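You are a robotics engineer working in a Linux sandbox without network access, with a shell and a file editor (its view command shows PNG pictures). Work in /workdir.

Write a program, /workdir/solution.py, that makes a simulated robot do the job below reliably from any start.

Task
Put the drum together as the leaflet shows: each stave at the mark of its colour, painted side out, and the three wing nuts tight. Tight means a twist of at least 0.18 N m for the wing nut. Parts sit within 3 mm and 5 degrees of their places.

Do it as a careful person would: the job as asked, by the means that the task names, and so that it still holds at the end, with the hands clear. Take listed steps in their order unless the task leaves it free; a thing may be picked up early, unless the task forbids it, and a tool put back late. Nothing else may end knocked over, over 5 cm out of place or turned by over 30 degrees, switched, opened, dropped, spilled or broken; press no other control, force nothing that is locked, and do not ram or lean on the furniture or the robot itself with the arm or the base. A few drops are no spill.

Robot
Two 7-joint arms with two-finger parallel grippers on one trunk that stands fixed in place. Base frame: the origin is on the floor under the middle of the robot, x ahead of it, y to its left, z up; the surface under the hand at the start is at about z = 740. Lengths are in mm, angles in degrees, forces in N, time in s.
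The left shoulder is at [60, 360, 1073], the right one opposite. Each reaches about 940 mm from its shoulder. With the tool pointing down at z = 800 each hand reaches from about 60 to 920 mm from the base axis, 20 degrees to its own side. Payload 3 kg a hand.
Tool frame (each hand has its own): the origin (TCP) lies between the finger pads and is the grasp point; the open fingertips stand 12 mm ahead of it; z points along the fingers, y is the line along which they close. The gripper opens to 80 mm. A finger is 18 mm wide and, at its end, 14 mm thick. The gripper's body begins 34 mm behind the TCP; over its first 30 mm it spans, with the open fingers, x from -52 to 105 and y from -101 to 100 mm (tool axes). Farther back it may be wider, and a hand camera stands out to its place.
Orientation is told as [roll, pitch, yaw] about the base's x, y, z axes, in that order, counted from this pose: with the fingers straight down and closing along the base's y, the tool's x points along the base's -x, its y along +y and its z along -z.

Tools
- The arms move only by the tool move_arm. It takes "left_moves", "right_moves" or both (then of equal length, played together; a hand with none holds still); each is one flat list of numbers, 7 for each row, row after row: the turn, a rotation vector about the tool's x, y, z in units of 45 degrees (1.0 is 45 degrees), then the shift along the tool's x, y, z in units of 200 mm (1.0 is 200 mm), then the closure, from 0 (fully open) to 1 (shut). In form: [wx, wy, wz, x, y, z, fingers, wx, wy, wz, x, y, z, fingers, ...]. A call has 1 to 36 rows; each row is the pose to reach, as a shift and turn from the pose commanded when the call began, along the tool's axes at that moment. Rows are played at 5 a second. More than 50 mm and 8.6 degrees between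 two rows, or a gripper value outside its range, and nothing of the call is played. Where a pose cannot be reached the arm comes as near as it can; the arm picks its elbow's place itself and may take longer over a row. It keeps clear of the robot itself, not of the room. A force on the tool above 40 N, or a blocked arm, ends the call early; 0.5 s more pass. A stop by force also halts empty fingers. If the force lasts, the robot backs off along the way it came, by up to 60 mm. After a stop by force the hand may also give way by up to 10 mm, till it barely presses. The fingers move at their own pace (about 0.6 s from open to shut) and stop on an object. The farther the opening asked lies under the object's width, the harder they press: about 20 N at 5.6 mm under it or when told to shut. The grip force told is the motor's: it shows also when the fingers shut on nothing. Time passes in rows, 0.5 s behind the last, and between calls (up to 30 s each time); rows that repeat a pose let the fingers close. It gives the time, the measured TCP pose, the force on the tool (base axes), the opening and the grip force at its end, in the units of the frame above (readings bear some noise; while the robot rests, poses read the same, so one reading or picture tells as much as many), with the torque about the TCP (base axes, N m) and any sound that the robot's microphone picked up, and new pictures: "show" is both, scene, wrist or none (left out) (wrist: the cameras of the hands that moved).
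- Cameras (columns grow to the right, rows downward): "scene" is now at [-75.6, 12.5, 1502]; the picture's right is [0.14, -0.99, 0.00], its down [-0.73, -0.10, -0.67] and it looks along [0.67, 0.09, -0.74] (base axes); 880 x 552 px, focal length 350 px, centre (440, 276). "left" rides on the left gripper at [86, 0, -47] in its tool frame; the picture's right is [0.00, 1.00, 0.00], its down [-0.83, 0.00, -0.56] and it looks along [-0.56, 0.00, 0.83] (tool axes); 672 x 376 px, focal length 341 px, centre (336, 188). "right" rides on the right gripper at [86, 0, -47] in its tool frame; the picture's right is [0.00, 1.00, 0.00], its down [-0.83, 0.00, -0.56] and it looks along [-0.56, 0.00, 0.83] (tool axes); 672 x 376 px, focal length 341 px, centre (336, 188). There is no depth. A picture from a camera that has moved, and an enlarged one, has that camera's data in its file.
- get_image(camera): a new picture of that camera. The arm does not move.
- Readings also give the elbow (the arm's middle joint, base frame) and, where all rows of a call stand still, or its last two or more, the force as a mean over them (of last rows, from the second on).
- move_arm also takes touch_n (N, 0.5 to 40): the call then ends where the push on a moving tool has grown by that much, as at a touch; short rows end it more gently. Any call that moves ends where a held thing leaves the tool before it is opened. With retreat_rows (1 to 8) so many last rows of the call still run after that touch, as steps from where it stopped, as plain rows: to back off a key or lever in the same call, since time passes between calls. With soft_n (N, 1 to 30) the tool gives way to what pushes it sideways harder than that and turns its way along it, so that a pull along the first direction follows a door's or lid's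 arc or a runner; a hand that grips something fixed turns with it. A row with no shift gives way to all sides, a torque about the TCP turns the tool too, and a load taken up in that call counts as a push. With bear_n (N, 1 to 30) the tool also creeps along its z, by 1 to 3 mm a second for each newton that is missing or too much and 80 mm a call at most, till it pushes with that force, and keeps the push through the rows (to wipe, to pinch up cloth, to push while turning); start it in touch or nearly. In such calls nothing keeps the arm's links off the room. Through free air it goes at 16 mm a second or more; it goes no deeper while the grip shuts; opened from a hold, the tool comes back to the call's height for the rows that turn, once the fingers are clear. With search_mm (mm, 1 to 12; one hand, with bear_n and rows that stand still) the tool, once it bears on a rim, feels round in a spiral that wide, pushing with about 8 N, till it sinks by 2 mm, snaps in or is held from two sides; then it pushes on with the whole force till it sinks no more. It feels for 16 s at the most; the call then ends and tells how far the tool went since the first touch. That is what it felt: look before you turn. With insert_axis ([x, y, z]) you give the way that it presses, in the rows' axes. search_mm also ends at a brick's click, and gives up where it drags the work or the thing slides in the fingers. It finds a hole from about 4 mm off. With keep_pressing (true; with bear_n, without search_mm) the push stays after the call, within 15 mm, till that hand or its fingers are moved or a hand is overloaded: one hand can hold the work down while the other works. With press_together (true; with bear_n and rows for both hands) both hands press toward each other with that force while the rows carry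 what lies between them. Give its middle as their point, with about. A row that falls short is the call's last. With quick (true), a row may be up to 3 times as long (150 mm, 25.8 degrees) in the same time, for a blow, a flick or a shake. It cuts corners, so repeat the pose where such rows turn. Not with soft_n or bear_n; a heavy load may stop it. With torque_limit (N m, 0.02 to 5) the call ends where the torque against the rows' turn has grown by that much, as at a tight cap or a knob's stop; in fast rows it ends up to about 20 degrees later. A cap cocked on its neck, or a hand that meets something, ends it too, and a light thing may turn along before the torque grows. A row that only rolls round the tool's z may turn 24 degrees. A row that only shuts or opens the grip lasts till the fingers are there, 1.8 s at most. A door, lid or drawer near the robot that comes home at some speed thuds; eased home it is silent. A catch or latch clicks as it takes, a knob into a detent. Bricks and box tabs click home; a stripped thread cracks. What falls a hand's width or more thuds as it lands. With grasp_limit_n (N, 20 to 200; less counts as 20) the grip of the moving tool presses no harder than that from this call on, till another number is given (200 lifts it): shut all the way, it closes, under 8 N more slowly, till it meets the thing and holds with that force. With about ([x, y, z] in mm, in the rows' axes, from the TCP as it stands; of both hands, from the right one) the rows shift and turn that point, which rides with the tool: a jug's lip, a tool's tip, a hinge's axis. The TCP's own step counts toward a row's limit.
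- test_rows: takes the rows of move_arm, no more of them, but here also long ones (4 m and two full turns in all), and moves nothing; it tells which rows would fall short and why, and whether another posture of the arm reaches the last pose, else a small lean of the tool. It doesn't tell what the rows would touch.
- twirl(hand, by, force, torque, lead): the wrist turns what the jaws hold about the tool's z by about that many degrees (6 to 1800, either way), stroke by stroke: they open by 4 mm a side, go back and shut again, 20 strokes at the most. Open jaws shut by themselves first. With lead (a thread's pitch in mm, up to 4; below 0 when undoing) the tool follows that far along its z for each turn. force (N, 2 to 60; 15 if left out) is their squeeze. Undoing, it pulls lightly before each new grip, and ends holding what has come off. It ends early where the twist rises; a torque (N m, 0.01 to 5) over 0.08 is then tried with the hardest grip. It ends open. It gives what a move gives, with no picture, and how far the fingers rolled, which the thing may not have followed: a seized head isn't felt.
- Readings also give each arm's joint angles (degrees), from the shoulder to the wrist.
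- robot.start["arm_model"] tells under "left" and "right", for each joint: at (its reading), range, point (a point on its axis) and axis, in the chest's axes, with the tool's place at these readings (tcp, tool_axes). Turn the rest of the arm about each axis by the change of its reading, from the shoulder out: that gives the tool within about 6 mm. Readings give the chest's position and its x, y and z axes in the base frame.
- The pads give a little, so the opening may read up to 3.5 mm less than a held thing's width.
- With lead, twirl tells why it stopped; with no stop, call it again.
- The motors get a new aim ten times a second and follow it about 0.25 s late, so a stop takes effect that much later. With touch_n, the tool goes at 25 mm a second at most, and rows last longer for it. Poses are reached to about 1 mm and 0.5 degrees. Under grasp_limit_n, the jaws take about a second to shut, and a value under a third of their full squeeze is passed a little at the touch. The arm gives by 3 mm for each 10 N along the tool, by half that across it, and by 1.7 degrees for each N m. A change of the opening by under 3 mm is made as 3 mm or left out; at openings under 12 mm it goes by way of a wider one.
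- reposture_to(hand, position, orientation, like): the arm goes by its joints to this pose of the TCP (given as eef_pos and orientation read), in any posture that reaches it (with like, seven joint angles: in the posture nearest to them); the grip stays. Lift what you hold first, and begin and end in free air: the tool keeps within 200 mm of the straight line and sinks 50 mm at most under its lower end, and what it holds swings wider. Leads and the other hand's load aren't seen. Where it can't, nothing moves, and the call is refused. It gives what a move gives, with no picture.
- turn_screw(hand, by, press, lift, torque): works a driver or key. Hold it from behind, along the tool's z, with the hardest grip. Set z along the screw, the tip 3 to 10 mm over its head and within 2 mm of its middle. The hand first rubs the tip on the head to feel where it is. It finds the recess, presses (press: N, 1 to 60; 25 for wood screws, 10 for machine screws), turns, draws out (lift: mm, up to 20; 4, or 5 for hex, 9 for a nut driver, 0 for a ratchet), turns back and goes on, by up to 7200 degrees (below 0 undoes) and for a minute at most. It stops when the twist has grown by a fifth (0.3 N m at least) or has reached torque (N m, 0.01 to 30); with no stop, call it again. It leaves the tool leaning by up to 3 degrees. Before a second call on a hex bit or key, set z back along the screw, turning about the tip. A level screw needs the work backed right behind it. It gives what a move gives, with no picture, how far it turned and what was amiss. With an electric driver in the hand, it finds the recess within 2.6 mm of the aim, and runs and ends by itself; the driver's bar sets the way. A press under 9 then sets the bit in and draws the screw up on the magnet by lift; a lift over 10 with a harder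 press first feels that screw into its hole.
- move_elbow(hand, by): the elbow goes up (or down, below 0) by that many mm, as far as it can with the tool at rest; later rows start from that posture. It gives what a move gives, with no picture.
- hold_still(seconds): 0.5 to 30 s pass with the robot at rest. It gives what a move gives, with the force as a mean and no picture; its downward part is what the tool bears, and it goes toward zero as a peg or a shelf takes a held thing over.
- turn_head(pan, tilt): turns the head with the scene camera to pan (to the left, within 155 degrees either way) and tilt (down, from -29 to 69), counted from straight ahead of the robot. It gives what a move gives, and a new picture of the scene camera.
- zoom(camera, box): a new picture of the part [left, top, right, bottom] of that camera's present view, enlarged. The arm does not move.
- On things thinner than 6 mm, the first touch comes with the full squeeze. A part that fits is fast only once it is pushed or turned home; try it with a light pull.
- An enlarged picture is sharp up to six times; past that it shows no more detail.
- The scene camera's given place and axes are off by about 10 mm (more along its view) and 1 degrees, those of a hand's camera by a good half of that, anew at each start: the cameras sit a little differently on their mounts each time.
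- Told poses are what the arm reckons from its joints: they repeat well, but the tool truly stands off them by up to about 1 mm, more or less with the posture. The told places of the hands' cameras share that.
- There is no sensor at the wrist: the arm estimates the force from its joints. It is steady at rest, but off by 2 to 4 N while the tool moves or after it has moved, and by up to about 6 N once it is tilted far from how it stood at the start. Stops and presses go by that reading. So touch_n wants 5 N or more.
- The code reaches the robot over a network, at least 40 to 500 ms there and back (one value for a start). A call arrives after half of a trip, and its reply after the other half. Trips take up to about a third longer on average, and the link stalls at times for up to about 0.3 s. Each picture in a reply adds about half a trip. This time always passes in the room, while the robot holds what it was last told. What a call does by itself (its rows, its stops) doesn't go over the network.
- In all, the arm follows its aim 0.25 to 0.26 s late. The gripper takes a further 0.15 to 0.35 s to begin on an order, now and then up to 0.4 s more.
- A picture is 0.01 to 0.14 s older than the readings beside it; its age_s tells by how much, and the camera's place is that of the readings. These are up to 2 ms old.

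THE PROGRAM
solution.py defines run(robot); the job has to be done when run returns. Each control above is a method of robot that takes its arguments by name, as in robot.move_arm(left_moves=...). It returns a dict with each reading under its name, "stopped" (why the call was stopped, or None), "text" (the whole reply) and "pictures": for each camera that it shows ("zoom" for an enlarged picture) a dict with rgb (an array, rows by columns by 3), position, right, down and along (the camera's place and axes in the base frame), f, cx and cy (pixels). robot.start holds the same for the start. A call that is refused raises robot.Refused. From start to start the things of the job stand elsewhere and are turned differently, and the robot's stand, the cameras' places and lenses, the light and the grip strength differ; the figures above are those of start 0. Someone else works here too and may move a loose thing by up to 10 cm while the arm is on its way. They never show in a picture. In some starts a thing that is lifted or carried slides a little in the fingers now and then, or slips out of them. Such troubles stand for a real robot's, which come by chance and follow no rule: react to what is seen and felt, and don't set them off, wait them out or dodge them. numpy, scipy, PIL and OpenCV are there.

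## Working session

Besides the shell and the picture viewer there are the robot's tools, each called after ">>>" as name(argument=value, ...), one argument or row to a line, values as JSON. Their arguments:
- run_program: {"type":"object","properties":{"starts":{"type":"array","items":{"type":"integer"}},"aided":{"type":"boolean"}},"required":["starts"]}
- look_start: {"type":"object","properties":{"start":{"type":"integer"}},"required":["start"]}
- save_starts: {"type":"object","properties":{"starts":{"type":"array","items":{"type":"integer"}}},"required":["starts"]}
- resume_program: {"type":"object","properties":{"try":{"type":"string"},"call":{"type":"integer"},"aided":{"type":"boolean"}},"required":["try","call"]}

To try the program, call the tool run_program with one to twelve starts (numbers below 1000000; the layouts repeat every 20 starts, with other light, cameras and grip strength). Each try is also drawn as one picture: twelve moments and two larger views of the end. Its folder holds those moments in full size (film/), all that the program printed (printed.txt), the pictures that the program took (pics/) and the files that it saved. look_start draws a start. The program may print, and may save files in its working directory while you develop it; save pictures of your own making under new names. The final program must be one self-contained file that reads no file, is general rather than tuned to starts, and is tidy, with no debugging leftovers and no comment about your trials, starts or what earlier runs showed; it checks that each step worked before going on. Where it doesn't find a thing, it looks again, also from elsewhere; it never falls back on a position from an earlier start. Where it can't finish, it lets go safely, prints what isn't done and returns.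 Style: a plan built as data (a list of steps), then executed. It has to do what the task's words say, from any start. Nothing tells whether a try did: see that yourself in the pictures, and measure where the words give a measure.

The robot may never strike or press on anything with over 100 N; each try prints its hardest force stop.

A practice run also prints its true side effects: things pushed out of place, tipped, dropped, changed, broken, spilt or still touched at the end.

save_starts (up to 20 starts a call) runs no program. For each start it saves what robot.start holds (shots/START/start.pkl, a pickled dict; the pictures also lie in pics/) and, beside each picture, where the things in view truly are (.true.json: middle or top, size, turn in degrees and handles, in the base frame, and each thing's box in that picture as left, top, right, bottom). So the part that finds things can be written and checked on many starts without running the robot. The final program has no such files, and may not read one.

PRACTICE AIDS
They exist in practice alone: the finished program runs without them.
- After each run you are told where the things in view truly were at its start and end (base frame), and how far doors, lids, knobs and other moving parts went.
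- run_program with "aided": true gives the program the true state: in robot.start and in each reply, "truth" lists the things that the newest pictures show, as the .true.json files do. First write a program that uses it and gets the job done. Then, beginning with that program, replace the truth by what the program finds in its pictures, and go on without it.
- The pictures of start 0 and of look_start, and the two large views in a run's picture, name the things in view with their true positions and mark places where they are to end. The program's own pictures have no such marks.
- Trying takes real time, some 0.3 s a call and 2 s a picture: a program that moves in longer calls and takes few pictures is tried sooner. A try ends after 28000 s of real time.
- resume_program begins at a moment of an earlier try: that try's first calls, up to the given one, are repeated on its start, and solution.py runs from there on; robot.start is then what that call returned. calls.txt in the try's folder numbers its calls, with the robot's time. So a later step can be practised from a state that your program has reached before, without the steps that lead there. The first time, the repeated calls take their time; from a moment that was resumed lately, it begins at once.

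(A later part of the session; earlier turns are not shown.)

```bash
cd /workdir && cat src/d_arm.py
```

```text
# ---------------------------------------------------------------- arms

CAMERA = pose([86, 0, -47], np.column_stack([Y, [-0.827, 0, -0.562], [-0.562, 0, 0.827]]))
HAND_BOXES = np.array([[[-20, -102, -70], [20, 102, -34]], [[-32, -102, -110], [32, 102, -70]],
                       [[-52, -16, -84], [0, 16, -46]], [[70, -14, -90], [108, 14, -48]],
                       [[0, -20, -125], [95, 20, -72]], [[-46, -46, -190], [46, 46, -110]]], float)
HAND = sum((box(*corners.T).unseen() for corners in HAND_BOXES), Shape())


def downward(yaw):
    return turn(yaw * Z) @ FINGERS_DOWN


def backed(tool, by):
    return tool @ shift(z=-by)


def raised(frame, by):
    return shift(z=by) @ frame


def hand_boxes(opening):
    y = opening / 2
    fingers = np.array([[[-9, y, -8], [9, y + 14.5, 12]], [[-10.5, y, -34], [10.5, y + 26, -8]]])
    return np.concatenate([fingers, np.sort(fingers * [1, -1, 1], axis=1), HAND_BOXES])


def hand_heights(tool, opening):
    """How low each box of the hand reaches; the first four are the fingers."""
    return tool[2, 3] + (hand_boxes(opening) * tool[2, :3]).min(1).sum(1)


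def hand_gaps(tool, opening, cloud, most=45):
    """How far each box of the hand is from the cloud."""
    boxes, local = hand_boxes(opening), apply(inv(tool), cloud)
    local = local[((local > boxes.min((0, 1)) - most) & (local < boxes.max((0, 1)) + most)).all(1), None]
    outside = np.maximum(np.maximum(boxes[:, 0] - local, local - boxes[:, 1]), 0)
    return np.sqrt(np.einsum("ijk,ijk->ij", outside, outside).min(0, initial=most ** 2))


def overhung(tool, cloud, margin):
    """Whether a point of the cloud lies straight above the hand's body, or within that margin of it."""
    outline = apply(tool, HAND.cloud[::9])
    near = (cloud > outline.min(0) - margin - 15).all(1) & (cloud[:, :2] < outline[:, :2].max(0) + margin + 15).all(1)
    local = apply(inv(tool), cloud[near])
    reach = (HAND_BOXES + [[-margin], [margin]] - local[:, None, None]) / (1e-9 - tool[2, :3])
    return bool((np.maximum(reach.min(2).max(2), 0) < reach.max(2).min(2)).any())


class Arm:
    """One arm's kinematics, as far as they are needed to judge reach and room."""

    def __init__(self, hand, start):
        model = start["arm_model"][hand]
        chest = pose(start["chest position"], np.transpose(start["chest axes"]))
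        self.side = 1 if hand == "left" else -1
        self.zero, self.limits = np.array(model["at"], float), np.array(model["range"], float).T
        self.points, self.axes = apply(chest, model["point"]), unit(np.array(model["axis"]) @ chest[:3, :3].T)
        self.tool = chest @ pose(model["tcp"], Rotation.from_matrix(np.transpose(model["tool_axes"])).as_matrix())
        elbow, wrist, last = self.points[[3, 5, 6]]
        inward, back = -self.side * self.axes[5] * np.sign(self.axes[5, 1]), unit(elbow - wrist)
        self.balls = [(4, wrist + 75 * inward, 56), (4, wrist + 70 * inward + 70 * back, 50),
                      (4, wrist + 45 * inward + 140 * back, 50), (4, wrist + 220 * back, 62),
                      (4, wrist + 300 * back, 65), (3, elbow, 85), (5, wrist, 58),
                      (5, (wrist + last) / 2, 55), (5, backed(self.tool, 215)[:3, 3], 55)]

    def links(self, joints):
        turns = turn(self.axes * (joints - self.zero)[:, None])
        moves = pose(self.points - np.einsum("kij,kj->ki", turns, self.points), turns)
        return np.array(list(itertools.accumulate(moves, np.matmul)))

    def solve(self, tool, joints, rounds=8):
        """Joint angles near the given ones that bring the tool there, or None."""
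        joints = np.array(joints, float)
        for _ in range(rounds):
            links = self.links(joints)
            now = links[-1] @ self.tool
            error = np.r_[at(tool) - at(now), 4 * turn_of(tool @ inv(now))]
            if norm(error) < 0.5:
                return joints
            axes = np.einsum("kij,kj->ki", links[:, :3, :3], self.axes)
            points = np.einsum("kij,kj->ki", links[:, :3, :3], self.points) + at(links)
            slope = np.hstack([np.cross(axes, at(now) - points) * np.pi / 180, 4 * axes]).T
            step = slope.T @ np.linalg.solve(slope @ slope.T + 0.02 * np.eye(6), error)
            joints = np.clip(joints + step * min(1, 25 / abs(step).max()), self.limits[0] + 4, self.limits[1] - 4)
        return None

    def posture(self, tool):
        """Joint angles for that pose with the elbow up, or None."""
        joints = self.zero.copy()
        for frame in self.between(self.tool, tool, 120, 30):
            joints[2] *= 0.5
            joints = self.solve(frame, joints, 14)
            if joints is None:
                break
        return joints

    def bearing(self, tool):
        return heading(at(backed(tool, 207)) - self.points[0]) - 45 * self.side

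    def split(self, tool):
        """The tool's lean as a rotation vector, and its yaw counted within the last joint's range."""
        lean = swing(-Z, tool[:3, 2])
        middle = self.bearing(tool)
        return lean, middle + wrap(heading((turn(-lean) @ tool[:3, :3] @ FINGERS_DOWN)[:, 0]) - middle)

    def wrist(self, tool):
        """How far the last joint is from the middle of its range, about; turning a nut on makes it less."""
        return self.split(tool)[1] - self.bearing(tool)

    @staticmethod
    def overbent(joints):
        """Whether the wrist is bent past straight, from where it may come back the wrong way round."""
        return joints[5] * np.cos(np.radians(joints[4])) < 1

    def stretch(self, tool):
        """How far the wrist is from the shoulder."""
        way = at(backed(tool, 207)) - self.points[0]
        along = way @ tool[:3, 2]
        return float(np.hypot(along, norm(way - along * tool[:3, 2]) - 88))

    def between(self, start, end, step, turn_step):
        """Poses from just after start up to end."""
        (lean0, yaw0), (lean1, yaw1) = self.split(start), self.split(end)
        if norm(turn_of(inv(start) @ end)) < 30:
            yaw1 = yaw0 + wrap(yaw1 - yaw0)
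        turned = np.hypot(norm(lean1 - lean0), yaw1 - yaw0) * (1 + max(norm(lean0), norm(lean1)) / 240)
        n = int(np.ceil(max(norm(at(end) - at(start)) / step, turned / turn_step, 0.01)))
        return [pose(at(start) + t * (at(end) - at(start)), turn(lean0 + t * (lean1 - lean0)) @ downward(yaw0 + t * (yaw1 - yaw0)))
                for t in np.arange(1, n + 1) / n]

    def spheres(self, joints):
        links = self.links(joints)
        return np.array([apply(links[k], p) for k, p, _ in self.balls]), np.array([r for _, _, r in self.balls])

    def outline(self, joints):
        """The arm as a shape that hides things."""
        centres, radii = self.spheres(joints)
        ways = unit([w for w in itertools.product((-1, 0, 1), repeat=3) if any(w)])
        return Shape(solids=[np.column_stack([ways, -ways @ c - r]) for c, r in zip(centres, radii)],
                     cloud=centres[:, None] + 1.2 * radii[:, None, None] * ways)

    def gap(self, joints, tree, floor):
        centres, radii = self.spheres(joints)
        return float((np.minimum(tree.query(centres)[0], centres[:, 2] - floor) - radii).min())


class Rig:
    """The robot: its readings, its moves and its pictures."""

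    def __init__(self, robot):
        self.robot, self.reading = robot, robot.start
        self.arms = {hand: Arm(hand, robot.start) for hand in HANDS}
        self.mounts = {camera: Mount() for camera in HANDS + ("scene",)}
        self.closure = dict.fromkeys(HANDS, 0.0)
        self.held, self.grip = dict.fromkeys(HANDS), dict.fromkeys(HANDS, 0.0)
        self.wide, self.slips = robot.start["pictures"]["scene"], 0

    def tool(self, hand):
        axes = Rotation.from_euler("xyz", self.reading[hand + "_orientation"], degrees=True).as_matrix()
        return pose(self.reading[hand + "_eef_pos"], axes @ FINGERS_DOWN)

    def opening(self, hand):
        return float(self.reading[hand + "_gripper_width"])

    def force(self, hand):
        return np.array(self.reading[hand + "_contact_force"], float)

    def moment(self, hand):
        return np.array(self.reading[hand + "_moment"], float)

    def joints(self, hand):
        return np.array(self.reading[hand + "_joint angles"], float)

    def where(self, body):
        return self.tool(body.hand) @ body.pose if body.hand else body.pose

    def ask(self, control, **arguments):
        try:
            reply = getattr(self.robot, control)(**arguments)
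        except self.robot.Refused as refusal:
            raise Trouble(f"{control} was refused: {refusal}") from None
        if "left_eef_pos" in reply:
            self.reading = reply
        return reply

    def play(self, hand, path, opening=None, **options):
        """Plays the poses as rows. Tells whether all of them were reached."""
        if opening is not None:
            self.closure[hand] = float(np.clip(1 - opening / 80, 0, 1))
        aim = self.tool(hand)
        while path:
            count = 1
            while count < min(36, len(path)) and norm(turn_of(inv(aim) @ path[count])) < 160:
                count += 1
            steps = [inv(aim) @ frame for frame in path[:count]]
            rows = [float(v) for s in steps for v in (*turn_of(s) / 45, *at(s) / 200, self.closure[hand])]
            reply = self.ask("move_arm", **{hand + "_moves": rows}, **options)
            self.feel_grip(hand, reply["stopped"] or "")
            if reply["stopped"] or "out of reach" in reply["text"]:
                return False
            aim, path = path[count - 1], path[count:]
        return True

    def roll(self, hand, by, each, **options):
        """Turns the tool about its z, following a thread where it turns forward. Returns the turn and whether it was stopped."""
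        start = self.tool(hand)
        angles = np.linspace(0, by, int(np.ceil(abs(by) / each)) + 1)[1:37]
        rows = [float(v) for a in angles for v in (0, 0, a / 45, 0, 0, PITCH * max(a, 0) / 360 / 200, self.closure[hand])]
        stopped = self.ask("move_arm", **{hand + "_moves": rows}, **options)["stopped"]
        self.feel_grip(hand, stopped or "")
        return by / 2 + wrap(heading((inv(start) @ self.tool(hand))[:, 0]) - by / 2), bool(stopped)

    def feel_grip(self, hand, stopped):
        part = self.held[hand]
        if part and ("left the tool" in stopped or self.opening(hand) < 0.6 * self.grip[hand]):
            self.release(hand).known = False
            self.slips += 1
            raise Trouble(f"the {part.name} slipped from the fingers")

    def take(self, hand, part):
        part.pose, part.hand = inv(self.tool(hand)) @ self.where(part), hand
        self.held[hand], self.grip[hand] = part, self.opening(hand)

    def release(self, hand):
        part = self.held[hand]
        part.pose, part.hand, self.held[hand] = self.where(part), None, None
        return part

    def path(self, hand, stops, step=35.0, turn_step=8.0):
        out = [self.tool(hand)]
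        for stop in stops:
            out += self.arms[hand].between(out[-1], stop, step, turn_step)
        return out[1:]

    def move(self, hand, *stops, step=35.0, opening=None, **options):
        """Goes through the poses by straight lines, and has to arrive."""
        path = self.path(hand, stops, step)
        if not self.play(hand, path + path[-1:], opening, **options):
            raise Trouble(f"the {hand} arm fell short: {self.reading['stopped'] or 'out of reach'}")

    def feel_way(self, hand, goal, step=2.0, touch=7.0):
        """Goes slowly toward the pose till something is touched. Returns the way that is left."""
        self.play(hand, self.path(hand, [goal], step, 3), touch_n=touch)
        return norm(at(goal) - at(self.tool(hand)))

    def set_fingers(self, hand, opening):
        self.play(hand, [self.tool(hand)] * 2, opening)
        return self.opening(hand)

    def settle(self, hand, goal, points, within=0.3, back=Z):
        """Comes up to the pose, again if need be, till the points (in the tool's frame) stand right across the way."""
        for _ in range(4):
            self.move(hand, pose(7 * back) @ goal, goal, step=7)
            miss = apply(self.tool(hand), points) - apply(goal, points)
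            if np.linalg.norm(np.cross(miss, back), axis=-1).max() < within:
                break

    def view(self, picture, camera):
        fingers = [Body("fingers", fingers_shape(self.opening(hand)), np.eye(4), hand) for hand in HANDS]
        others = [hand for hand in HANDS if hand != camera]
        arms = [Body("hand", HAND, np.eye(4), hand) for hand in others]
        arms += [Body("arm", self.arms[hand].outline(self.joints(hand)), np.eye(4)) for hand in others]
        return View(picture, self.mounts[camera], {hand: self.tool(hand) for hand in HANDS}, fingers, arms)

    def look(self, hand):
        return self.view(self.ask("get_image", camera=hand)["pictures"][hand], hand)

    def look_wide(self):
        self.wide = self.ask("get_image", camera="scene")["pictures"]["scene"]
        return self.view(self.wide, "scene")

    def swivel(self, hand):
        """How far the elbow has wandered round from its usual place."""
        return abs(self.joints(hand)[2])

    def unwind(self, hand):
        """Lifts the hand as far as it goes, and brings the arm by its joints to its usual posture, high up."""
        arm, start = self.arms[hand], self.tool(hand)
        self.play(hand, self.path(hand, [raised(start, max(1100 - start[2, 3], 0))], 20))
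        way = (at(start) - arm.points[0]) * [1, 1, 0]
        goal = pose(arm.points[0] * [1, 1, 0] + unit(way) * np.clip(norm(way), 420, 600) + 1130 * Z, downward(heading(way)))
        self.ask("reposture_to", hand=hand, position=at(goal).tolist(), orientation=[0.0, 0.0, heading(way)],
                 like=arm.posture(goal).tolist())

    def turn_head(self, pan, tilt):
        self.ask("turn_head", pan=float(pan), tilt=float(tilt))

    def enlarged(self, corner, size, camera="scene"):
        bounds = [float(v) for v in (*corner, *(corner + size))]
        return self.ask("zoom", camera=camera, box=bounds)["pictures"]["zoom"]

    def look_at(self, points, camera="scene"):
        """An enlarged picture that shows the points."""
        whole = self.look(camera) if camera in HANDS else View(self.wide, self.mounts[camera])
        pixels = whole.project(points)
        size = whole.size * np.clip(((np.ptp(pixels, axis=0) + 12) / whole.size).max(), 1 / 6, 1)
        corner = np.clip((pixels.min(0) + pixels.max(0) - size) / 2, 0, whole.size - size)
        return self.view(self.enlarged(corner, size, camera), camera)

    def look_over(self, points, factor=4):
        """The same, put together from several pictures that are each enlarged by the factor."""
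        whole = View(self.wide, self.mounts["scene"])
        pixels, size = np.clip(whole.project(points), 0, whole.size), whole.size // factor
        counts = np.ceil(np.ptp(pixels, axis=0) / size).astype(int)
        corner = np.clip(np.round((pixels.min(0) + pixels.max(0) - counts * size) / 2), 0, whole.size - counts * size)
        tiles = [[self.enlarged(corner + size * [i, j], size) for i in range(counts[0])] for j in range(counts[1])]
        return self.view(dict(tiles[0][0], rgb=np.vstack([np.hstack([t["rgb"] for t in row]) for row in tiles])), "scene")
```

```bash
cd /workdir && cat src/g_moves.py | head -330
```

```text
# ---------------------------------------------------------------- grasps and routes

WING_SPAN, WINGS_OPEN = 39.3, 54.0
OVER_NUT = pose(15.5 * Z, FINGERS_DOWN)
ANY_WAY = span(180, 15)[1:]


class Grasp:
    """The tool's pose in a part's frame, the opening to come with, and the width that the fingers then meet.

    In a flush one the fingertips go down till they touch what the part lies on. A rough one
    does not square the part, and serves only to fetch it to a better place.
    """

    def __init__(self, tool, opening, width, cost=0.0, flush=False, rough=False):
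        self.tool, self.opening, self.width, self.cost = tool, opening, width, cost + rough
        self.flush, self.rough = flush, rough

    def unlikeness(self, grasp):
        return abs((self.tool - grasp.tool)[:3] * [30, 30, 30, 1]).sum() + 5 * abs(self.opening - grasp.opening)


def wall_grasps(shape, bearings, opening, upper, lower):
    """Grasps of a round part's wall from either face: square ones, and rough ones that lean along the wall.

    For each face are given the wall's radius and width, and the height that the fingertips reach in the two cases.
    """
    out = []
    for face, (radius, width, *tips) in (np.eye(4), upper), (spin(X, 180), lower):
        for bearing, side, lean in grid(bearings, [-90, 90], span(38, 19)):
            axes = downward(bearing + side) @ turn(lean * Y)
            height = face[2, 2] * tips[int(lean != 0)] - 12 * axes[2, 2] + 9 * abs(axes[2, 0])
            out.append(Grasp(face @ pose(polar(radius, bearing, height), axes), opening, width, abs(lean) / 90, rough=lean != 0))
    return [g for g in out if hand_gaps(g.tool, g.opening, shape.cloud)[4:].min() > 4]


def closing(ways, leans, tilts=(0,)):
    """Tool axes that come from above and close along those directions, with leans about that line and tilts of it."""
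    square = [turn(swing(way * [1, 1, 0], way)) @ downward(heading(way) + side) for way in np.reshape(ways, (-1, 3)) for side in (-90, 90)]
    return [axes @ turn(lean * Y) @ turn(tilt * X) for axes in square for lean in leans for tilt in tilts]


def low_grasps(part, point, attitudes, floor, opening, width, cost=0.0, flush=False, rough=False, least=1.5):
    """Grasps with the fingers as far past the point as the floor lets them go, but the TCP short of it by least."""
    out = []
    for axes in (axes for axes in attitudes if axes[2, 2] < -0.45):
        tool = pose(apply(part.pose, point), axes) @ shift(x=np.sign(round(axes[2, 0], 3)) * max(3.3, 6.4 * abs(axes[2, 0])))
        lowest = tool[2, 3] + 12 * axes[2, 2] - 9 * abs(axes[2, 0]) - (opening / 2 + 14) * abs(axes[2, 1])
        depth = max((floor + (1 if flush else 2) - lowest) / -axes[2, 2], least)
        if depth < 9.5 + flush:
            out.append(Grasp(inv(part.pose) @ backed(tool, depth), opening, width, cost + angle(axes[:, 2], -Z) / 150,
                             flush and depth > least, rough))
    return out


TOP_GRASPS = [Grasp(pose(-4 * Z, downward(yaw) @ turn(lean * Y)), 26, 10.5, abs(lean) / 90)
              for yaw in (0, 180) for lean in (0, -12, 12, -26, 26, -40, 40)]


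def stave_grasps(stave, floor):
    """By the faces at its top end; else across its width, squarely or aslant; else by the faces elsewhere."""
    across, face = stave.pose[:3, 0], stave.pose[:3, 1]
    across, leans, out = across * [1, 1, abs(across[2]) > 0.14], (0, -20, 20, -38, 38), []
    aslant = turn(np.outer([-32, -17, 17, 32], Z)) @ across
    for down in 90, 70, 110, 48, 26:
        point, cost = [0, 2.5, -down], abs(down - 80) / 100
        out += low_grasps(stave, point, closing(across, leans), floor - 1, 62, 46, cost, True)
        out += low_grasps(stave, point, closing(across, leans), floor, 56, 46, cost + 1, least=8)
        out += low_grasps(stave, point, closing(across, leans, (-7, 7)), floor - 1, 58, 46, cost, True, True)
        out += low_grasps(stave, point, closing(aslant, leans[:3]), floor - 1, 80, 53, cost, True, True)
        for x in -17, 17:
            out += low_grasps(stave, [x, 0, -down], closing(face, leans), floor, 26, 10.5, cost, rough=True)
    for y, down in itertools.product((1.4, -3, 6), (6, 114)):
        out += low_grasps(stave, [0, y, -down], closing(across, leans), floor, 58, 46, rough=True)
    out += low_grasps(stave, [0, 0, -128], closing(face, leans), floor, 24, 7, rough=True, least=4)
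    return TOP_GRASPS + [g for g in out if hand_gaps(g.tool, g.opening, STAVE.cloud)[4:].min() > 4]


def lying_axis(part, axes):
    """Where the axis of a part with about those axes points once it lies firmly. A nut does so on the tips of both wings."""
    return polar(1, heading(axes[:, 2]), -0.55 * (part.kind == "nut"))


def askew(part):
    """Whether it is a nut that lies with one wing raised. Pinched by their tips, it would spring out of the fingers."""
    return part.kind == "nut" and abs(part.pose[2, 2]) < 0.7 and abs(part.pose[2, 1]) > 0.15


def nut_grasps(nut, floor):
    """By the tips of its wings if these are level; roughly also by its barrel, or aslant."""
    leans = (0, -9, 9, -20, 20, -29, 29, -43, 43)
    if abs(nut.pose[2, 2]) > 0.7:
        wings = heading(nut.pose[:, 1])
        return low_grasps(nut, 17.5 * Z, closing(polar(1, wings), leans), floor, WINGS_OPEN, WING_SPAN) \
            + low_grasps(nut, 17.5 * Z, closing(polar(1, wings), leans, (-12, 12)), floor, WINGS_OPEN, WING_SPAN, rough=True) \
            + low_grasps(nut, 8 * Z, closing(polar(1, wings + np.array([60, 90, 120])), leans), floor, 44, 18, rough=True)
    wings, tips = heading(nut.pose[:, 2]) + 90, (15.5 if nut.pose[2, 2] < -0.25 else 17.5) * Z
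    out = low_grasps(nut, 7.5 * Z, closing(polar(1, wings + 90), leans), floor, 44, 15, 0.3, True, True)
    if not askew(nut):
        out += low_grasps(nut, tips, closing(polar(1, wings), leans), floor, WINGS_OPEN, WING_SPAN, 0, True)
    for side in -1, 1:
        aslant = nut.pose[:3, :3] @ [0, 0.77 * side, -0.63] * [1, 1, 0]
        out += low_grasps(nut, [0, -3.4 * side, 13], closing(aslant, leans), floor, 50, 35, 0, True, True)
    return out


def buffer_grasps(buffer, floor):
    """Across its axis; roughly also with the hand tilted, or by its ends."""
    leans, point = (0, -12, 12, -26, 26, -45, 45), 6 * Z + 3 * buffer.pose[2, :3]
    if abs(buffer.pose[2, 2]) > 0.95:
        return low_grasps(buffer, 6 * Z, closing(polar(1, np.arange(0, 180, 30)), leans), floor, 34, 19) \
            + low_grasps(buffer, point, closing(polar(1, np.arange(0, 180, 10)), span(36, 9), (0, -9, 9)), floor, 28, 19, 0, True, True)
    ends = heading(buffer.pose[:, 2])
    return low_grasps(buffer, 6 * Z, closing(polar(1, ends + 90), leans), floor, 36, 19) \
        + low_grasps(buffer, point, closing(polar(1, ends + span(40, 20)), leans, (0, -12, 12)), floor, 36, 14, rough=True)


def presses_on(part):
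    """The shut fingertips on the part's top, over its middle or farther along a stave. They count as grasps of no width."""
    points, out = apply(part.pose, part.shape.cloud), []
    for along in span(52 if part.kind == "stave" else 0, 26):
        spot = middle_of(part) + along * part.pose[:3, 2]
        spot[2] = points[np.linalg.norm((points - spot)[:, :2], axis=1) < 14, 2].max()
        out += [Grasp(inv(part.pose) @ pose(spot, axes) @ shift(9 * np.sign(round(axes[2, 0], 3)), 0, -12), 0, 0, abs(along) / 100)
                for axes in closing(polar(1, np.arange(0, 180, 15)), span(51, 17))]
    return out


def presses_on_wings(nut, floor):
    """The fingertips on the wings of a lying nut, with room for its barrel between them, as low as the wings go."""
    spot = apply(nut.pose, 27.5 * Z) * [1, 1, 0] + (floor + 4) * Z
    return [Grasp(inv(nut.pose) @ raised(pose(spot, axes), 9 * abs(axes[2, 0])) @ shift(z=-12), 22, 0)
            for axes in closing(polar(1, heading(nut.pose[:, 2]) + 90), span(42, 14))]


def trail(base, rod, way):
    """The poses of a base that is drawn along by the rod at that bearing, with its far edge trailing on the table."""
    start, tail, out = apply(base, polar(ROD_RADIUS, rod)), apply(base, polar(-BASE_RADIUS, rod)), []
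    for front in start + np.linspace(0 * way, way, int(norm(way) / 8) + 2):
        ahead = unit(front - tail)
        tail = front - (ROD_RADIUS + BASE_RADIUS) * ahead
        out.append(pose(front - ROD_RADIUS * ahead, turn((heading(ahead) - rod) * Z)))
    return out


WALL_GRASPS = {
    "ring": wall_grasps(RING, span(180, 15)[1:], 40, (67.3, 21, 9, 5), (67.3, 21, 18, 18)),
    "head": wall_grasps(HEAD, span(180, 15)[1:], 20, (73.4, 6.5, 12, 10), (83, 6, 6.6, 6.6)),
    "hoop": wall_grasps(HOOP, grid(span(30, 15), [60, 180, 300]).sum(1), 18, (82.4, 5, 7, 3), (82.4, 5, 10, 13)),
}


class Planner:
    """Chooses hands, grasps and ways that keep clear of all that is known."""

    def __init__(self, rig, bench):
        self.rig, self.bench, self.tried = rig, bench, []

    def clears_table(self, tool, opening):
        low = hand_heights(tool, opening) - self.bench.floor
        return tool[2, 2] < (0.1 if low.min() > 200 else -0.45) and low[:4].min() > -0.1 and low[4:].min() > 4

    def strain(self, hand, tool, opening, part=None, hover=40):
        """How awkward it is to come to that pose and to leave it; infinite where it cannot be done."""
        arm, floor = self.rig.arms[hand], self.bench.floor
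        twist, stretch = abs(arm.wrist(tool)), max(arm.stretch(tool), arm.stretch(raised(tool, min(hover, 40))))
        if twist > 152 or max(stretch, arm.stretch(raised(tool, hover))) > 706 or not self.clears_table(tool, opening):
            return np.inf
        if norm((at(backed(tool, 207)) - self.rig.arms[other(hand)].points[0])[:2]) < 310:
            return np.inf
        cloud, tree = self.bench.obstacles(part)
        gaps = hand_gaps(tool, opening, cloud)
        fingers, body = gaps[:4].min(), min(gaps[4:].min(), hand_heights(tool, opening)[4:].min() - floor)
        if fingers < 0.7 or body < 4 or hand_gaps(backed(tool, 38), opening, cloud, 3).min() < 2:
            return np.inf
        if overhung(tool, cloud, 3) or overhung(backed(tool, 38), cloud, 3):
            return np.inf
        joints = arm.posture(tool)
        room = -1 if joints is None else arm.gap(joints, tree, floor)
        if room < 8:
            return np.inf
        return (np.exp(-fingers / 5) + 2 * np.exp(-body / 10) + 2 * np.exp(-room / 20) + (twist / 150) ** 4
                + (max(stretch - 640, 0) / 66) ** 2 + angle(tool[:3, 2], -Z) / 120 + 0.8 * arm.overbent(joints))

    def grasps(self, part):
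        if part.kind in WALLED:
            return WALL_GRASPS[part.kind]
        return {"stave": stave_grasps, "nut": nut_grasps, "buffer": buffer_grasps}[part.kind](part, self.bench.level_under(part))

    def repeats(self, tool):
        """How often a hand has gone for about that pose before, and the part is there still."""
        return sum(norm(at(tool) - at(t)) < 7 and abs(tool - t)[:3, :3].max() < 0.25 for t in self.tried)

    def rated(self, part, grasps):
        """Those of the grasps that can be made, as (cost, hand, grasp), the easiest first."""
        picks = [(grasp.cost + self.strain(hand, tool, grasp.opening, part) + self.repeats(tool), hand, grasp)
                 for grasp in grasps for hand in HANDS for tool in [part.pose @ grasp.tool]]
        return sorted((p for p in picks if p[0] < np.inf), key=lambda p: p[0])

    def picks(self, part):
        """The ways to take the part. Awkward grasps count only where the others are hard."""
        grasps = self.grasps(part)
        picks = self.rated(part, [g for g in grasps if g.cost < 1])
        if not picks or picks[0][0] >= 2:
            picks = sorted(picks + self.rated(part, [g for g in grasps if g.cost >= 1]), key=lambda p: p[0])
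        return picks

    def room_along(self, hand, path, opening):
        """The least room that the hand, the arm and what is held have along the path."""
        arm, held, floor = self.rig.arms[hand], self.rig.held[hand], self.bench.floor
        (cloud, tree), joints, least = self.bench.obstacles(), self.rig.joints(hand), np.inf
        load = apply(held.pose, held.shape.cloud[::3]) if held else None
        for tool in path:
            joints = arm.solve(tool, joints, 20)
            if joints is None:
                return -np.inf
            least = min(least, *hand_gaps(tool, opening, cloud), *hand_heights(tool, opening) - floor, arm.gap(joints, tree, floor) + 8)
            if held:
                points = apply(tool, load)
                least = min(least, tree.query(points, distance_upper_bound=60)[0].min(), points[:, 2].min() - floor)
        return least

    def way(self, hand, goal, width):
        """The stops of a way that goes up as far as is needed and across to over the goal, or None."""
        arm, start, ways = self.rig.arms[hand], self.rig.tool(hand), []
        for height in max(start[2, 3], goal[2, 3]) + np.arange(0, 360, 20):
            if ways and height > 1200:
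                break
            first, last = (self.drawn_in(arm, raised(frame, height - frame[2, 3])) for frame in (start, goal))
            for stops in [first, last], [first, self.midway(arm, first, last), last]:
                across = [first] + [f for a, b in zip(stops, stops[1:]) for f in arm.between(a, b, 20, 8)]
                ways.append((self.room_along(hand, across, width), stops))
                if ways[-1][0] > -np.inf:
                    break
            if ways[-1][0] > 20:
                break
        room, stops = max(ways, key=lambda w: w[0])
        return stops if room > 6 else None

    def travel(self, hand, goal, opening=None):
        """Goes up, across, and down to the pose, slowly where the hand passes close to something."""
        rig, width, step = self.rig, max(self.rig.opening(hand), opening or 0), 30 if self.rig.held[hand] else 40
        stops = self.way(hand, goal, width)
        if not stops and (rig.joints(hand)[5] < 0 or rig.swivel(hand) > 40):
            rig.unwind(hand)
            stops = self.way(hand, goal, width)
        if not stops:
            raise Trouble(f"there is no way for the {hand} arm")
        leaving, coming = (overhung(frame, self.bench.obstacles()[0], 12) for frame in (rig.tool(hand), goal))
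        if leaving:
            self.creep(hand, stops[0])
        rig.move(hand, *stops, opening=opening, step=step)
        if self.forearm_room(hand, goal) < 3:
            raise Trouble(f"there is no room for the {hand} forearm")
        if coming:
            self.creep(hand, goal)
        elif abs(goal - stops[-1]).max() > 0.1:
            rig.move(hand, goal, step=step)

    def forearm_room(self, hand, goal):
        """The room that the arm will have a little beyond the goal, if it keeps the posture that it has."""
        arm = self.rig.arms[hand]
        joints = arm.solve(backed(goal, -28), self.rig.joints(hand), 40)
        return np.inf if joints is None else arm.gap(joints, self.bench.obstacles()[1], self.bench.floor)

    def way_out(self, part):
        """The shifts that free a part that has been taken: up, and for a round one away from what it leans on and up past that."""
        if part.kind not in WALLED:
            return [24 * Z]
        points, tree, ways = apply(self.rig.where(part), part.shape.cloud), self.bench.obstacles()[1], []
        shares, heights = np.linspace(0.25, 1, 4)[:, None], np.arange(8, 220, 8)[:, None] * Z
        for first in 24 * Z + np.vstack([0 * Z, polar(14, span(180, 45)[1:]), polar(30, span(180, 30)[1:])]):
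            aside, up = (np.minimum(tree.query(points + leg[:, None], distance_upper_bound=10)[0].min(1), 10)
                         for leg in (shares * first, first + heights))
            ways.append((aside.mean() + up.mean() - 0.01 * norm(first), [first, *(first + heights[up < 10][-1:] + 10 * Z)]))
        return max(ways, key=lambda w: w[0])[1]

    def leave_edge(self, hand):
        """Carries the held part away from the table's edge before it goes up high."""
        rig, part = self.rig, self.rig.held[hand]
        start, middle = raised(rig.tool(hand), 20), middle_of(part, rig.where(part))

        def safety(way):
            return min(self.bench.margin(middle + way), 200) - 0.3 * norm(way)

        ways = [way for far in (70, 120, 170) for way in polar(far, span(180, 30)[1:]) if safety(way) > safety(0 * Z) + 25]
        for way in sorted(ways, key=safety, reverse=True):
            goal, width = pose(way) @ start, rig.opening(hand)
            if self.strain(hand, goal, width) < np.inf and self.room_along(hand, rig.path(hand, [start, goal], 20), width) > 12:
                rig.move(hand, start, goal, step=30)
                return

    def creep(self, hand, goal):
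        start = self.rig.tool(hand)
        if self.rig.feel_way(hand, goal, 5, 10) > 4:
            self.rig.move(hand, start, step=10)
            raise Trouble(f"something is in the way of the {hand} hand")

    @staticmethod
    def drawn_in(arm, tool):
        """The pose, moved toward the shoulder if the arm would be stretched."""
        excess = max(arm.stretch(tool) - 700, 0)
        return pose(1.2 * excess * unit((arm.points[0] - at(tool)) * [1, 1, 0])) @ tool

    @staticmethod
    def midway(arm, first, last):
        """A pose half way at a comfortable distance from the shoulder, with the tool upright."""
        middle = level(arm.between(first, last, norm(at(last) - at(first)) / 2 + 1, 400)[0] @ spin(X, 180)) @ spin(X, 180)
        way = (at(middle) - arm.points[0]) * [1, 1, 0]
        return pose(unit(way) * (np.clip(norm(way), 480, 620) - norm(way))) @ middle

    def parking(self, hand):
        return pose([380, 600 * self.rig.arms[hand].side, 1100], downward(0))

    def parked(self, hand):
        return norm(at(self.parking(hand)) - at(self.rig.tool(hand))) < 20

    def retire(self, hand):
        """Parks a hand that is above all things."""
        start = self.rig.tool(hand)
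        self.rig.move(hand, raised(start, max(1100 - start[2, 3], 0)), self.parking(hand), step=45)

    def park(self, hand):
        if not self.parked(hand):
            self.travel(hand, self.parking(hand))
        if self.rig.swivel(hand) > 40:
            self.rig.unwind(hand)
            self.rig.move(hand, self.parking(hand))

    def call_up(self, hand):
```

```bash
cd /workdir && cat src/g_moves.py | tail -n +331
```

```text
        """Makes room for that hand, and sets its posture right if need be."""
        self.park(other(hand))
        if self.rig.swivel(hand) > 70:
            self.park(hand)


class Move:
    """One carry: a hand takes the part with a grasp and brings it to the goal, a pose of the part.

    It ends in the seat or on the table. With a second grasp, the other hand takes the part over on the way.
    """

    def __init__(self, cost, part, hand, grasp, goal, seats, second=None):
        self.cost, self.part, self.hand, self.grasp = cost, part, hand, grasp
        self.goal, self.seats, self.second = goal, seats, second


def room_after(tree, clouds):
    """How far the last of a thing's clouds along a way is from the tree's points; minus infinity if the way leads into them."""
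    gaps = tree.query(clouds, distance_upper_bound=100)[0]
    rooms, touching = gaps.min(1), (gaps < 4).sum(1)
    return rooms[-1] if rooms.min() > min(rooms[0] - 1, 6) and touching.max() <= touching[0] + 2 else -np.inf


def cheapest(moves):
    return min((m for m in moves if m and m.cost < np.inf), key=lambda m: m.cost, default=None)


class Router:
    """Finds how a part gets to its seat: straight, from hand to hand, or by way of the table."""

    def __init__(self, planner):
        self.planner, self.rig, self.bench = planner, planner.rig, planner.bench

    def first_move(self, step):
        """The next move for the step. What lies on the base is cleared first, and a stray stave is used first."""
        loose = [p for p in self.bench.parts if p.known and not p.placed]
        wanted = [p for p in loose if p.name == step.name]
        strays = sorted((p for p in wanted if not self.bench.in_rack(p)), key=self.bench.on_base, reverse=True)
        for part in loose:
            if part not in strays[:1] and self.bench.on_base(part) and (move := self.shifting(part)):
                return move
        for parts, stops in itertools.product((strays, [p for p in wanted if p not in strays]), range(3)):
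            move = cheapest([self.route(step, part, stops) for part in parts])
            if move:
                return move
        for part in wanted:
            if move := self.shifting(part) or self.towing(part):
                return move
        raise Trouble(f"the {step.name} cannot be taken where it is" if wanted else f"the {step.name} is not to be found")

    def shifting(self, part):
        """Any move that brings the part to more room, or None."""
        return next(itertools.chain(self.stagings(part, self.planner.picks(part)), self.draggings(part)), None)

    def route(self, step, part, stops):
        picks = self.planner.picks(part)
        if not stops:
            return self.straight(step, part, picks) or self.passed_on(step, part, picks)
        if askew(part):
            for cost, hand, press in self.planner.rated(part, presses_on_wings(part, self.bench.level_under(part)))[:1]:
                return Move(cost, part, hand, press, part.pose, False)
        before = part.pose
        for move in itertools.islice(self.stagings(part, picks), 18):
            part.pose = self.settled(part, move.goal)
            onward = self.route(step, part, stops - 1)
            part.pose = before
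            if onward and (onward.cost < 4 or stops > 1):
                return move
        return None

    def seating(self, step, part, hand, grasp, known):
        """The (cost, goal) of the easiest way to set the part in with that grasp."""
        best = (np.inf, None)
        for turned in step.turns:
            goal = self.bench.base.pose @ step.seat @ spin(Z, turned)
            if step.kind == "buffer" and grasp.tool[2, 2] > 0:
                goal = goal @ shift(z=12) @ spin(X, 180)
            tool = raised(goal @ grasp.tool, step.short + 1.5)
            if angle(tool[:3, 2], -Z) > step.lean or grasp.rough:
                continue
            key = hand, (np.round(tool[:3], 2) + 0.0).tobytes()
            if key not in known:
                known[key] = self.planner.strain(hand, tool, grasp.width + 8, part, step.above)
                if step.kind == "nut":
                    known[key] += abs(self.rig.arms[hand].wrist(tool) - 115) / 20
            best = min(best, (known[key], goal), key=lambda b: b[0])
        return best

    def straight(self, step, part, picks):
        best, known = None, {}
        for cost, hand, grasp in picks:
            if best and cost > best.cost - 0.2:
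                break
            more, goal = self.seating(step, part, hand, grasp, known)
            best = cheapest([best, Move(cost + more, part, hand, grasp, goal, True)])
        return best

    def passed_on(self, step, part, picks):
        """For a stave that is taken well below its top, or a round part that lies upside down: the other hand takes it over."""
        if part.kind == "stave":
            firsts, seconds = [p for p in picks if p[2].width > 40 and p[2].tool[2, 3] < -60], TOP_GRASPS
        else:
            firsts, seconds = [p for p in picks if p[2].tool[2, 2] > 0], WALL_GRASPS.get(part.kind, [])
        best, known, strain = None, {}, self.planner.strain
        for cost, hand, grasp in [p for p in firsts if seconds and not p[2].rough][:24]:
            if best and cost > best.cost - 1:
                break
            meeting, giver = self.meeting(hand, part, grasp.tool), apply(grasp.tool, HAND.cloud)
            fingers = apply(grasp.tool, grid(0, span(20, 20), span(10, 10)))
            cost += strain(hand, meeting @ grasp.tool, grasp.opening, part, 0)
            for second in (g for g in seconds if cost < np.inf and g.cost < 0.3 and g.tool[2, 2] < 0):
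                room = hand_gaps(second.tool, second.opening, np.vstack([giver, fingers])).min()
                if room > 25:
                    more, goal = self.seating(step, part, other(hand), second, known)
                    more += strain(other(hand), meeting @ second.tool, second.opening, part, 0) + 15 / room
                    best = cheapest([best, Move(cost + second.cost + more - 1.2, part, hand, grasp, goal, True, second)])
        return best

    def meeting(self, giver, part, tool):
        """The part's pose for the handing over, in which the two hands lean alike, each to its own side."""
        side = self.rig.arms[giver].side
        down, apart = -at(tool) * [1, 1, 0] if part.kind in WALLED else tool[:3, 2] - Z, tool[:3, 2] + Z
        axes = Rotation.align_vectors([-Z, -side * Y], unit([down, apart]))[0].as_matrix()
        return pose([540, 0, self.bench.floor + 380] if part.kind in WALLED else [470, -30 * side, self.bench.floor + 340], axes)

    def attitudes(self, part, grasp):
        """How the part may be turned when it is put down, as (cost, axes), the best first.

        A stave is laid flat, or so nearly that it sinks the rest of the way. A small part is set upright if it can be.
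        """
        axes, line = part.pose[:3, :3], (part.pose @ grasp.tool)[:3, 1]
        if part.kind == "stave":
            axes = turn(swing(line, line * [1, 1, 0])) @ axes
            axes, way = turn(swing(axes[:, 2], axes[:, 2] * [1, 1, 0])) @ axes, unit(line * [1, 1, 0])
            return [(abs(slope) / 25, turn(way * (slope + over)) @ axes) for slope in (0, -20, 20, -38, 38) for over in (0, 180)]
        if part.kind in WALLED:
            return [(0, turn(swing(axes[:, 2] * -grasp.tool[2, 2], Z)) @ axes)]
        ends = [axes[:, 2], -axes[:, 2]] if part.kind == "buffer" else [axes[:, 2]]
        if max(end[2] for end in ends) > 0.7:
            return [(0, turn(swing(axes[:, 2] * np.sign(axes[2, 2]), Z)) @ axes)]
        if grasp.rough:
            return [(0, axes)]
        out = [(8, turn(swing(axes[:, 2], lying_axis(part, axes))) @ axes)]
        for end, tilt in itertools.product(ends, (0, 12, 24, 34)):
            way = line * np.sign(np.cross(end, Z) @ line)
            out.append((tilt / 30, turn(way * (angle(end, Z) - tilt)) @ axes))
        return sorted(out, key=lambda o: o[0])

    def settled(self, part, goal):
        """How the part comes to rest when it is let go in that pose."""
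        axes = goal[:3, :3]
        if self.bench.in_rack(Body(part.kind, part.shape, goal)):
            return goal
        upright = abs(axes[2, 2]) > 0.7 and part.kind != "stave"
        axes = turn(swing(axes[:, 2], Z * np.sign(axes[2, 2]) if upright else lying_axis(part, axes))) @ axes
        if part.kind == "stave":
            axes = turn(swing(axes[:, 1], Z if axes[2, 1] > -0.1 else -Z)) @ axes
        return pose(middle_of(part, goal) * [1, 1, 0]) @ resting(part.shape, axes, self.bench.floor)

    def racking(self, part, hand, grasp):
        """The easiest move that stands a stave in a free slot of the rack, or None."""
        goals = [slot @ spin(Z, turned) for slot in self.bench.rack_slots() for turned in (0, 180)
                 if part.kind == "stave" and not self.bench.taken(part, slot)]
        return cheapest(Move(self.planner.strain(hand, raised(goal @ grasp.tool, 1), grasp.opening, part, 140),
                             part, hand, grasp, goal, False) for goal in goals)

    def leeways(self, part):
        """Shifts along the table that take the part to more room or nearer the robot and past nothing, the best first."""
        points, middle, cloud = apply(part.pose, part.shape.cloud), middle_of(part), self.bench.obstacles(part)[0]
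        tree = cKDTree(cloud[cloud[:, 2] > self.bench.level_under(part) + 3])

        def merit(way):
            room = room_after(tree, points + np.linspace(0 * way, way, int(norm(way) / 8) + 2)[:, None])
            if self.bench.margin(middle + way) < min(self.bench.margin(middle) - 5, 50):
                return -np.inf
            return min(room, 50) - 0.15 * norm((middle + way)[:2] - HANDY) - 0.05 * norm(way)

        ways = np.concatenate([polar(far, heading(part.pose[:, 2]) + span(180, 360 / count)[1:])
                               for far, count in ((20, 8), (35, 12), (55, 12), (80, 18), (130, 24))])
        merits = np.array([merit(way) for way in ways])
        return ways[np.argsort(-merits)[:np.isfinite(merits).sum()]]

    def draggings(self, part):
        """Moves that draw a low part, with the shut fingers pressed on its top, to where it can be taken or else a bit that way."""
        planner, before, cloud = self.planner, part.pose, self.bench.obstacles(part)[0]
        if np.ptp(apply(before, part.shape.cloud)[:, 2]) > 70 or part.kind in WALLED:
            return

        def frees(way):
            part.pose = pose(way) @ before
            picks, part.pose = planner.picks(part), before
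            return bool(picks) and picks[0][0] < 6

        presses = planner.rated(part, presses_on(part))[:30]
        ways = self.leeways(part)[:24 * bool(presses)]
        for way in itertools.chain(filter(frees, ways), 18 * unit(ways)):
            shifts = pose(np.linspace(1.2 * way, 0 * way, int(norm(way) / 6), endpoint=False))
            for cost, hand, grasp in presses:
                tools = shifts @ before @ grasp.tool
                if planner.strain(hand, tools[0], 0, part) < np.inf and min(hand_gaps(t, 0, cloud).min() for t in tools) > 2.5:
                    yield Move(cost, part, hand, grasp, shifts[0] @ before, False)

    def towing(self, part):
        """The move that best draws the drum away from a part beside it, by a rod's top or the nut on it; or None."""
        bench, base, moves = self.bench, self.bench.base, []
        own = cKDTree(apply(part.pose, part.shape.cloud))
        others = cKDTree(np.concatenate([apply(b.pose, b.shape.cloud) for b in bench.bodies if b is not base and not b.placed]))
        foot = BASE.cloud[BASE.cloud[:, 2] < BASE_HEIGHT + 1]
        now = room_after(own, [apply(base.pose, foot)])
        for rod, aside, far in grid(RODS, span(100, 20), [45, 65, 85, 110]) if now < 60 else []:
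            way = polar(far, heading(base.pose[:, 0]) + rod + aside)
            frames = trail(base.pose, rod, way)
            clouds, end = [apply(frame, foot) for frame in frames], frames[-1]
            room = min(room_after(own, clouds), 70)
            if room > now + 12 and room_after(others, clouds) > 0 and self.workable(end):
                cost = 0.1 * far + 0.05 * norm(at(end)[:2] - HANDY) - room
                moves += [Move(cost + more, base, hand, grasp, end, False) for more, hand, grasp in self.handle(rod, way)]
        return cheapest(moves)

    def workable(self, base):
        """Whether a base in that pose stands well on the table, with its rods in easy reach."""
        tools = pose(apply(base, polar(ROD_RADIUS, RODS, ROD_HEIGHT + 50)), FINGERS_DOWN)
        return self.bench.margin(at(base)) > min(self.bench.margin(at(self.bench.base.pose)) - 5, 120) \
            and all(min(arm.stretch(tool) for arm in self.rig.arms.values()) < 680 for tool in tools)

    def handle(self, rod, way):
        """The easiest (cost, hand, grasp), if any, that holds the base by that rod and can go the way."""
        base = self.bench.base
        top = pose(polar(ROD_RADIUS, rod, ROD_HEIGHT - 11))
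        nuts = [inv(base.pose) @ p.pose for p in self.bench.parts if p.kind == "nut" and p.placed]
        frames = [nut @ spin(Z, [0, 180]) for nut in nuts if norm(at(nut) - at(top)) < 20] + [top @ spin(Z, ANY_WAY[::2])]
        picks = self.planner.rated(base, [Grasp(frame @ OVER_NUT, WINGS_OPEN, 6) for frame in frames[0]])
        return [(cost, hand, grasp) for cost, hand, grasp in picks
                if self.planner.strain(hand, pose(way + 60 * Z) @ base.pose @ grasp.tool, WINGS_OPEN) < np.inf][:1]

    def stagings(self, part, picks):
        """Moves to free spots of the table, the easiest for each spot first."""
        room = {"stave": 72, "ring": 85, "head": 92, "hoop": 112}.get(part.kind, 40)
        ways = [Move(cost + more, part, hand, grasp, resting(part.shape, axes, self.bench.floor), False)
                for cost, hand, grasp in picks[:60] for more, axes in self.attitudes(part, grasp)]
        ways = [w for w in ways if self.planner.clears_table(raised(w.goal @ w.grasp.tool, 1), w.grasp.opening)]
        for spot in self.bench.free_spots(room, part):
            moves = []
            for way in sorted(ways, key=lambda w: w.cost)[:24]:
                if not any(m.cost < way.cost - 1 for m in moves):
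                    for goal in spread_out(way.goal, spot[None], span(180, 45)[1:]):
                        strain = self.planner.strain(way.hand, raised(goal @ way.grasp.tool, 1), way.grasp.opening, part)
                        moves += [Move(way.cost + strain, part, way.hand, way.grasp, goal, False)] if strain < np.inf else []
            kept = []
            for move in sorted(moves, key=lambda m: m.cost):
                if len(kept) < 6 and all(norm(turn_of(inv(k.goal) @ move.goal)) > 40 for k in kept):
                    kept.append(move)
                    yield move
```

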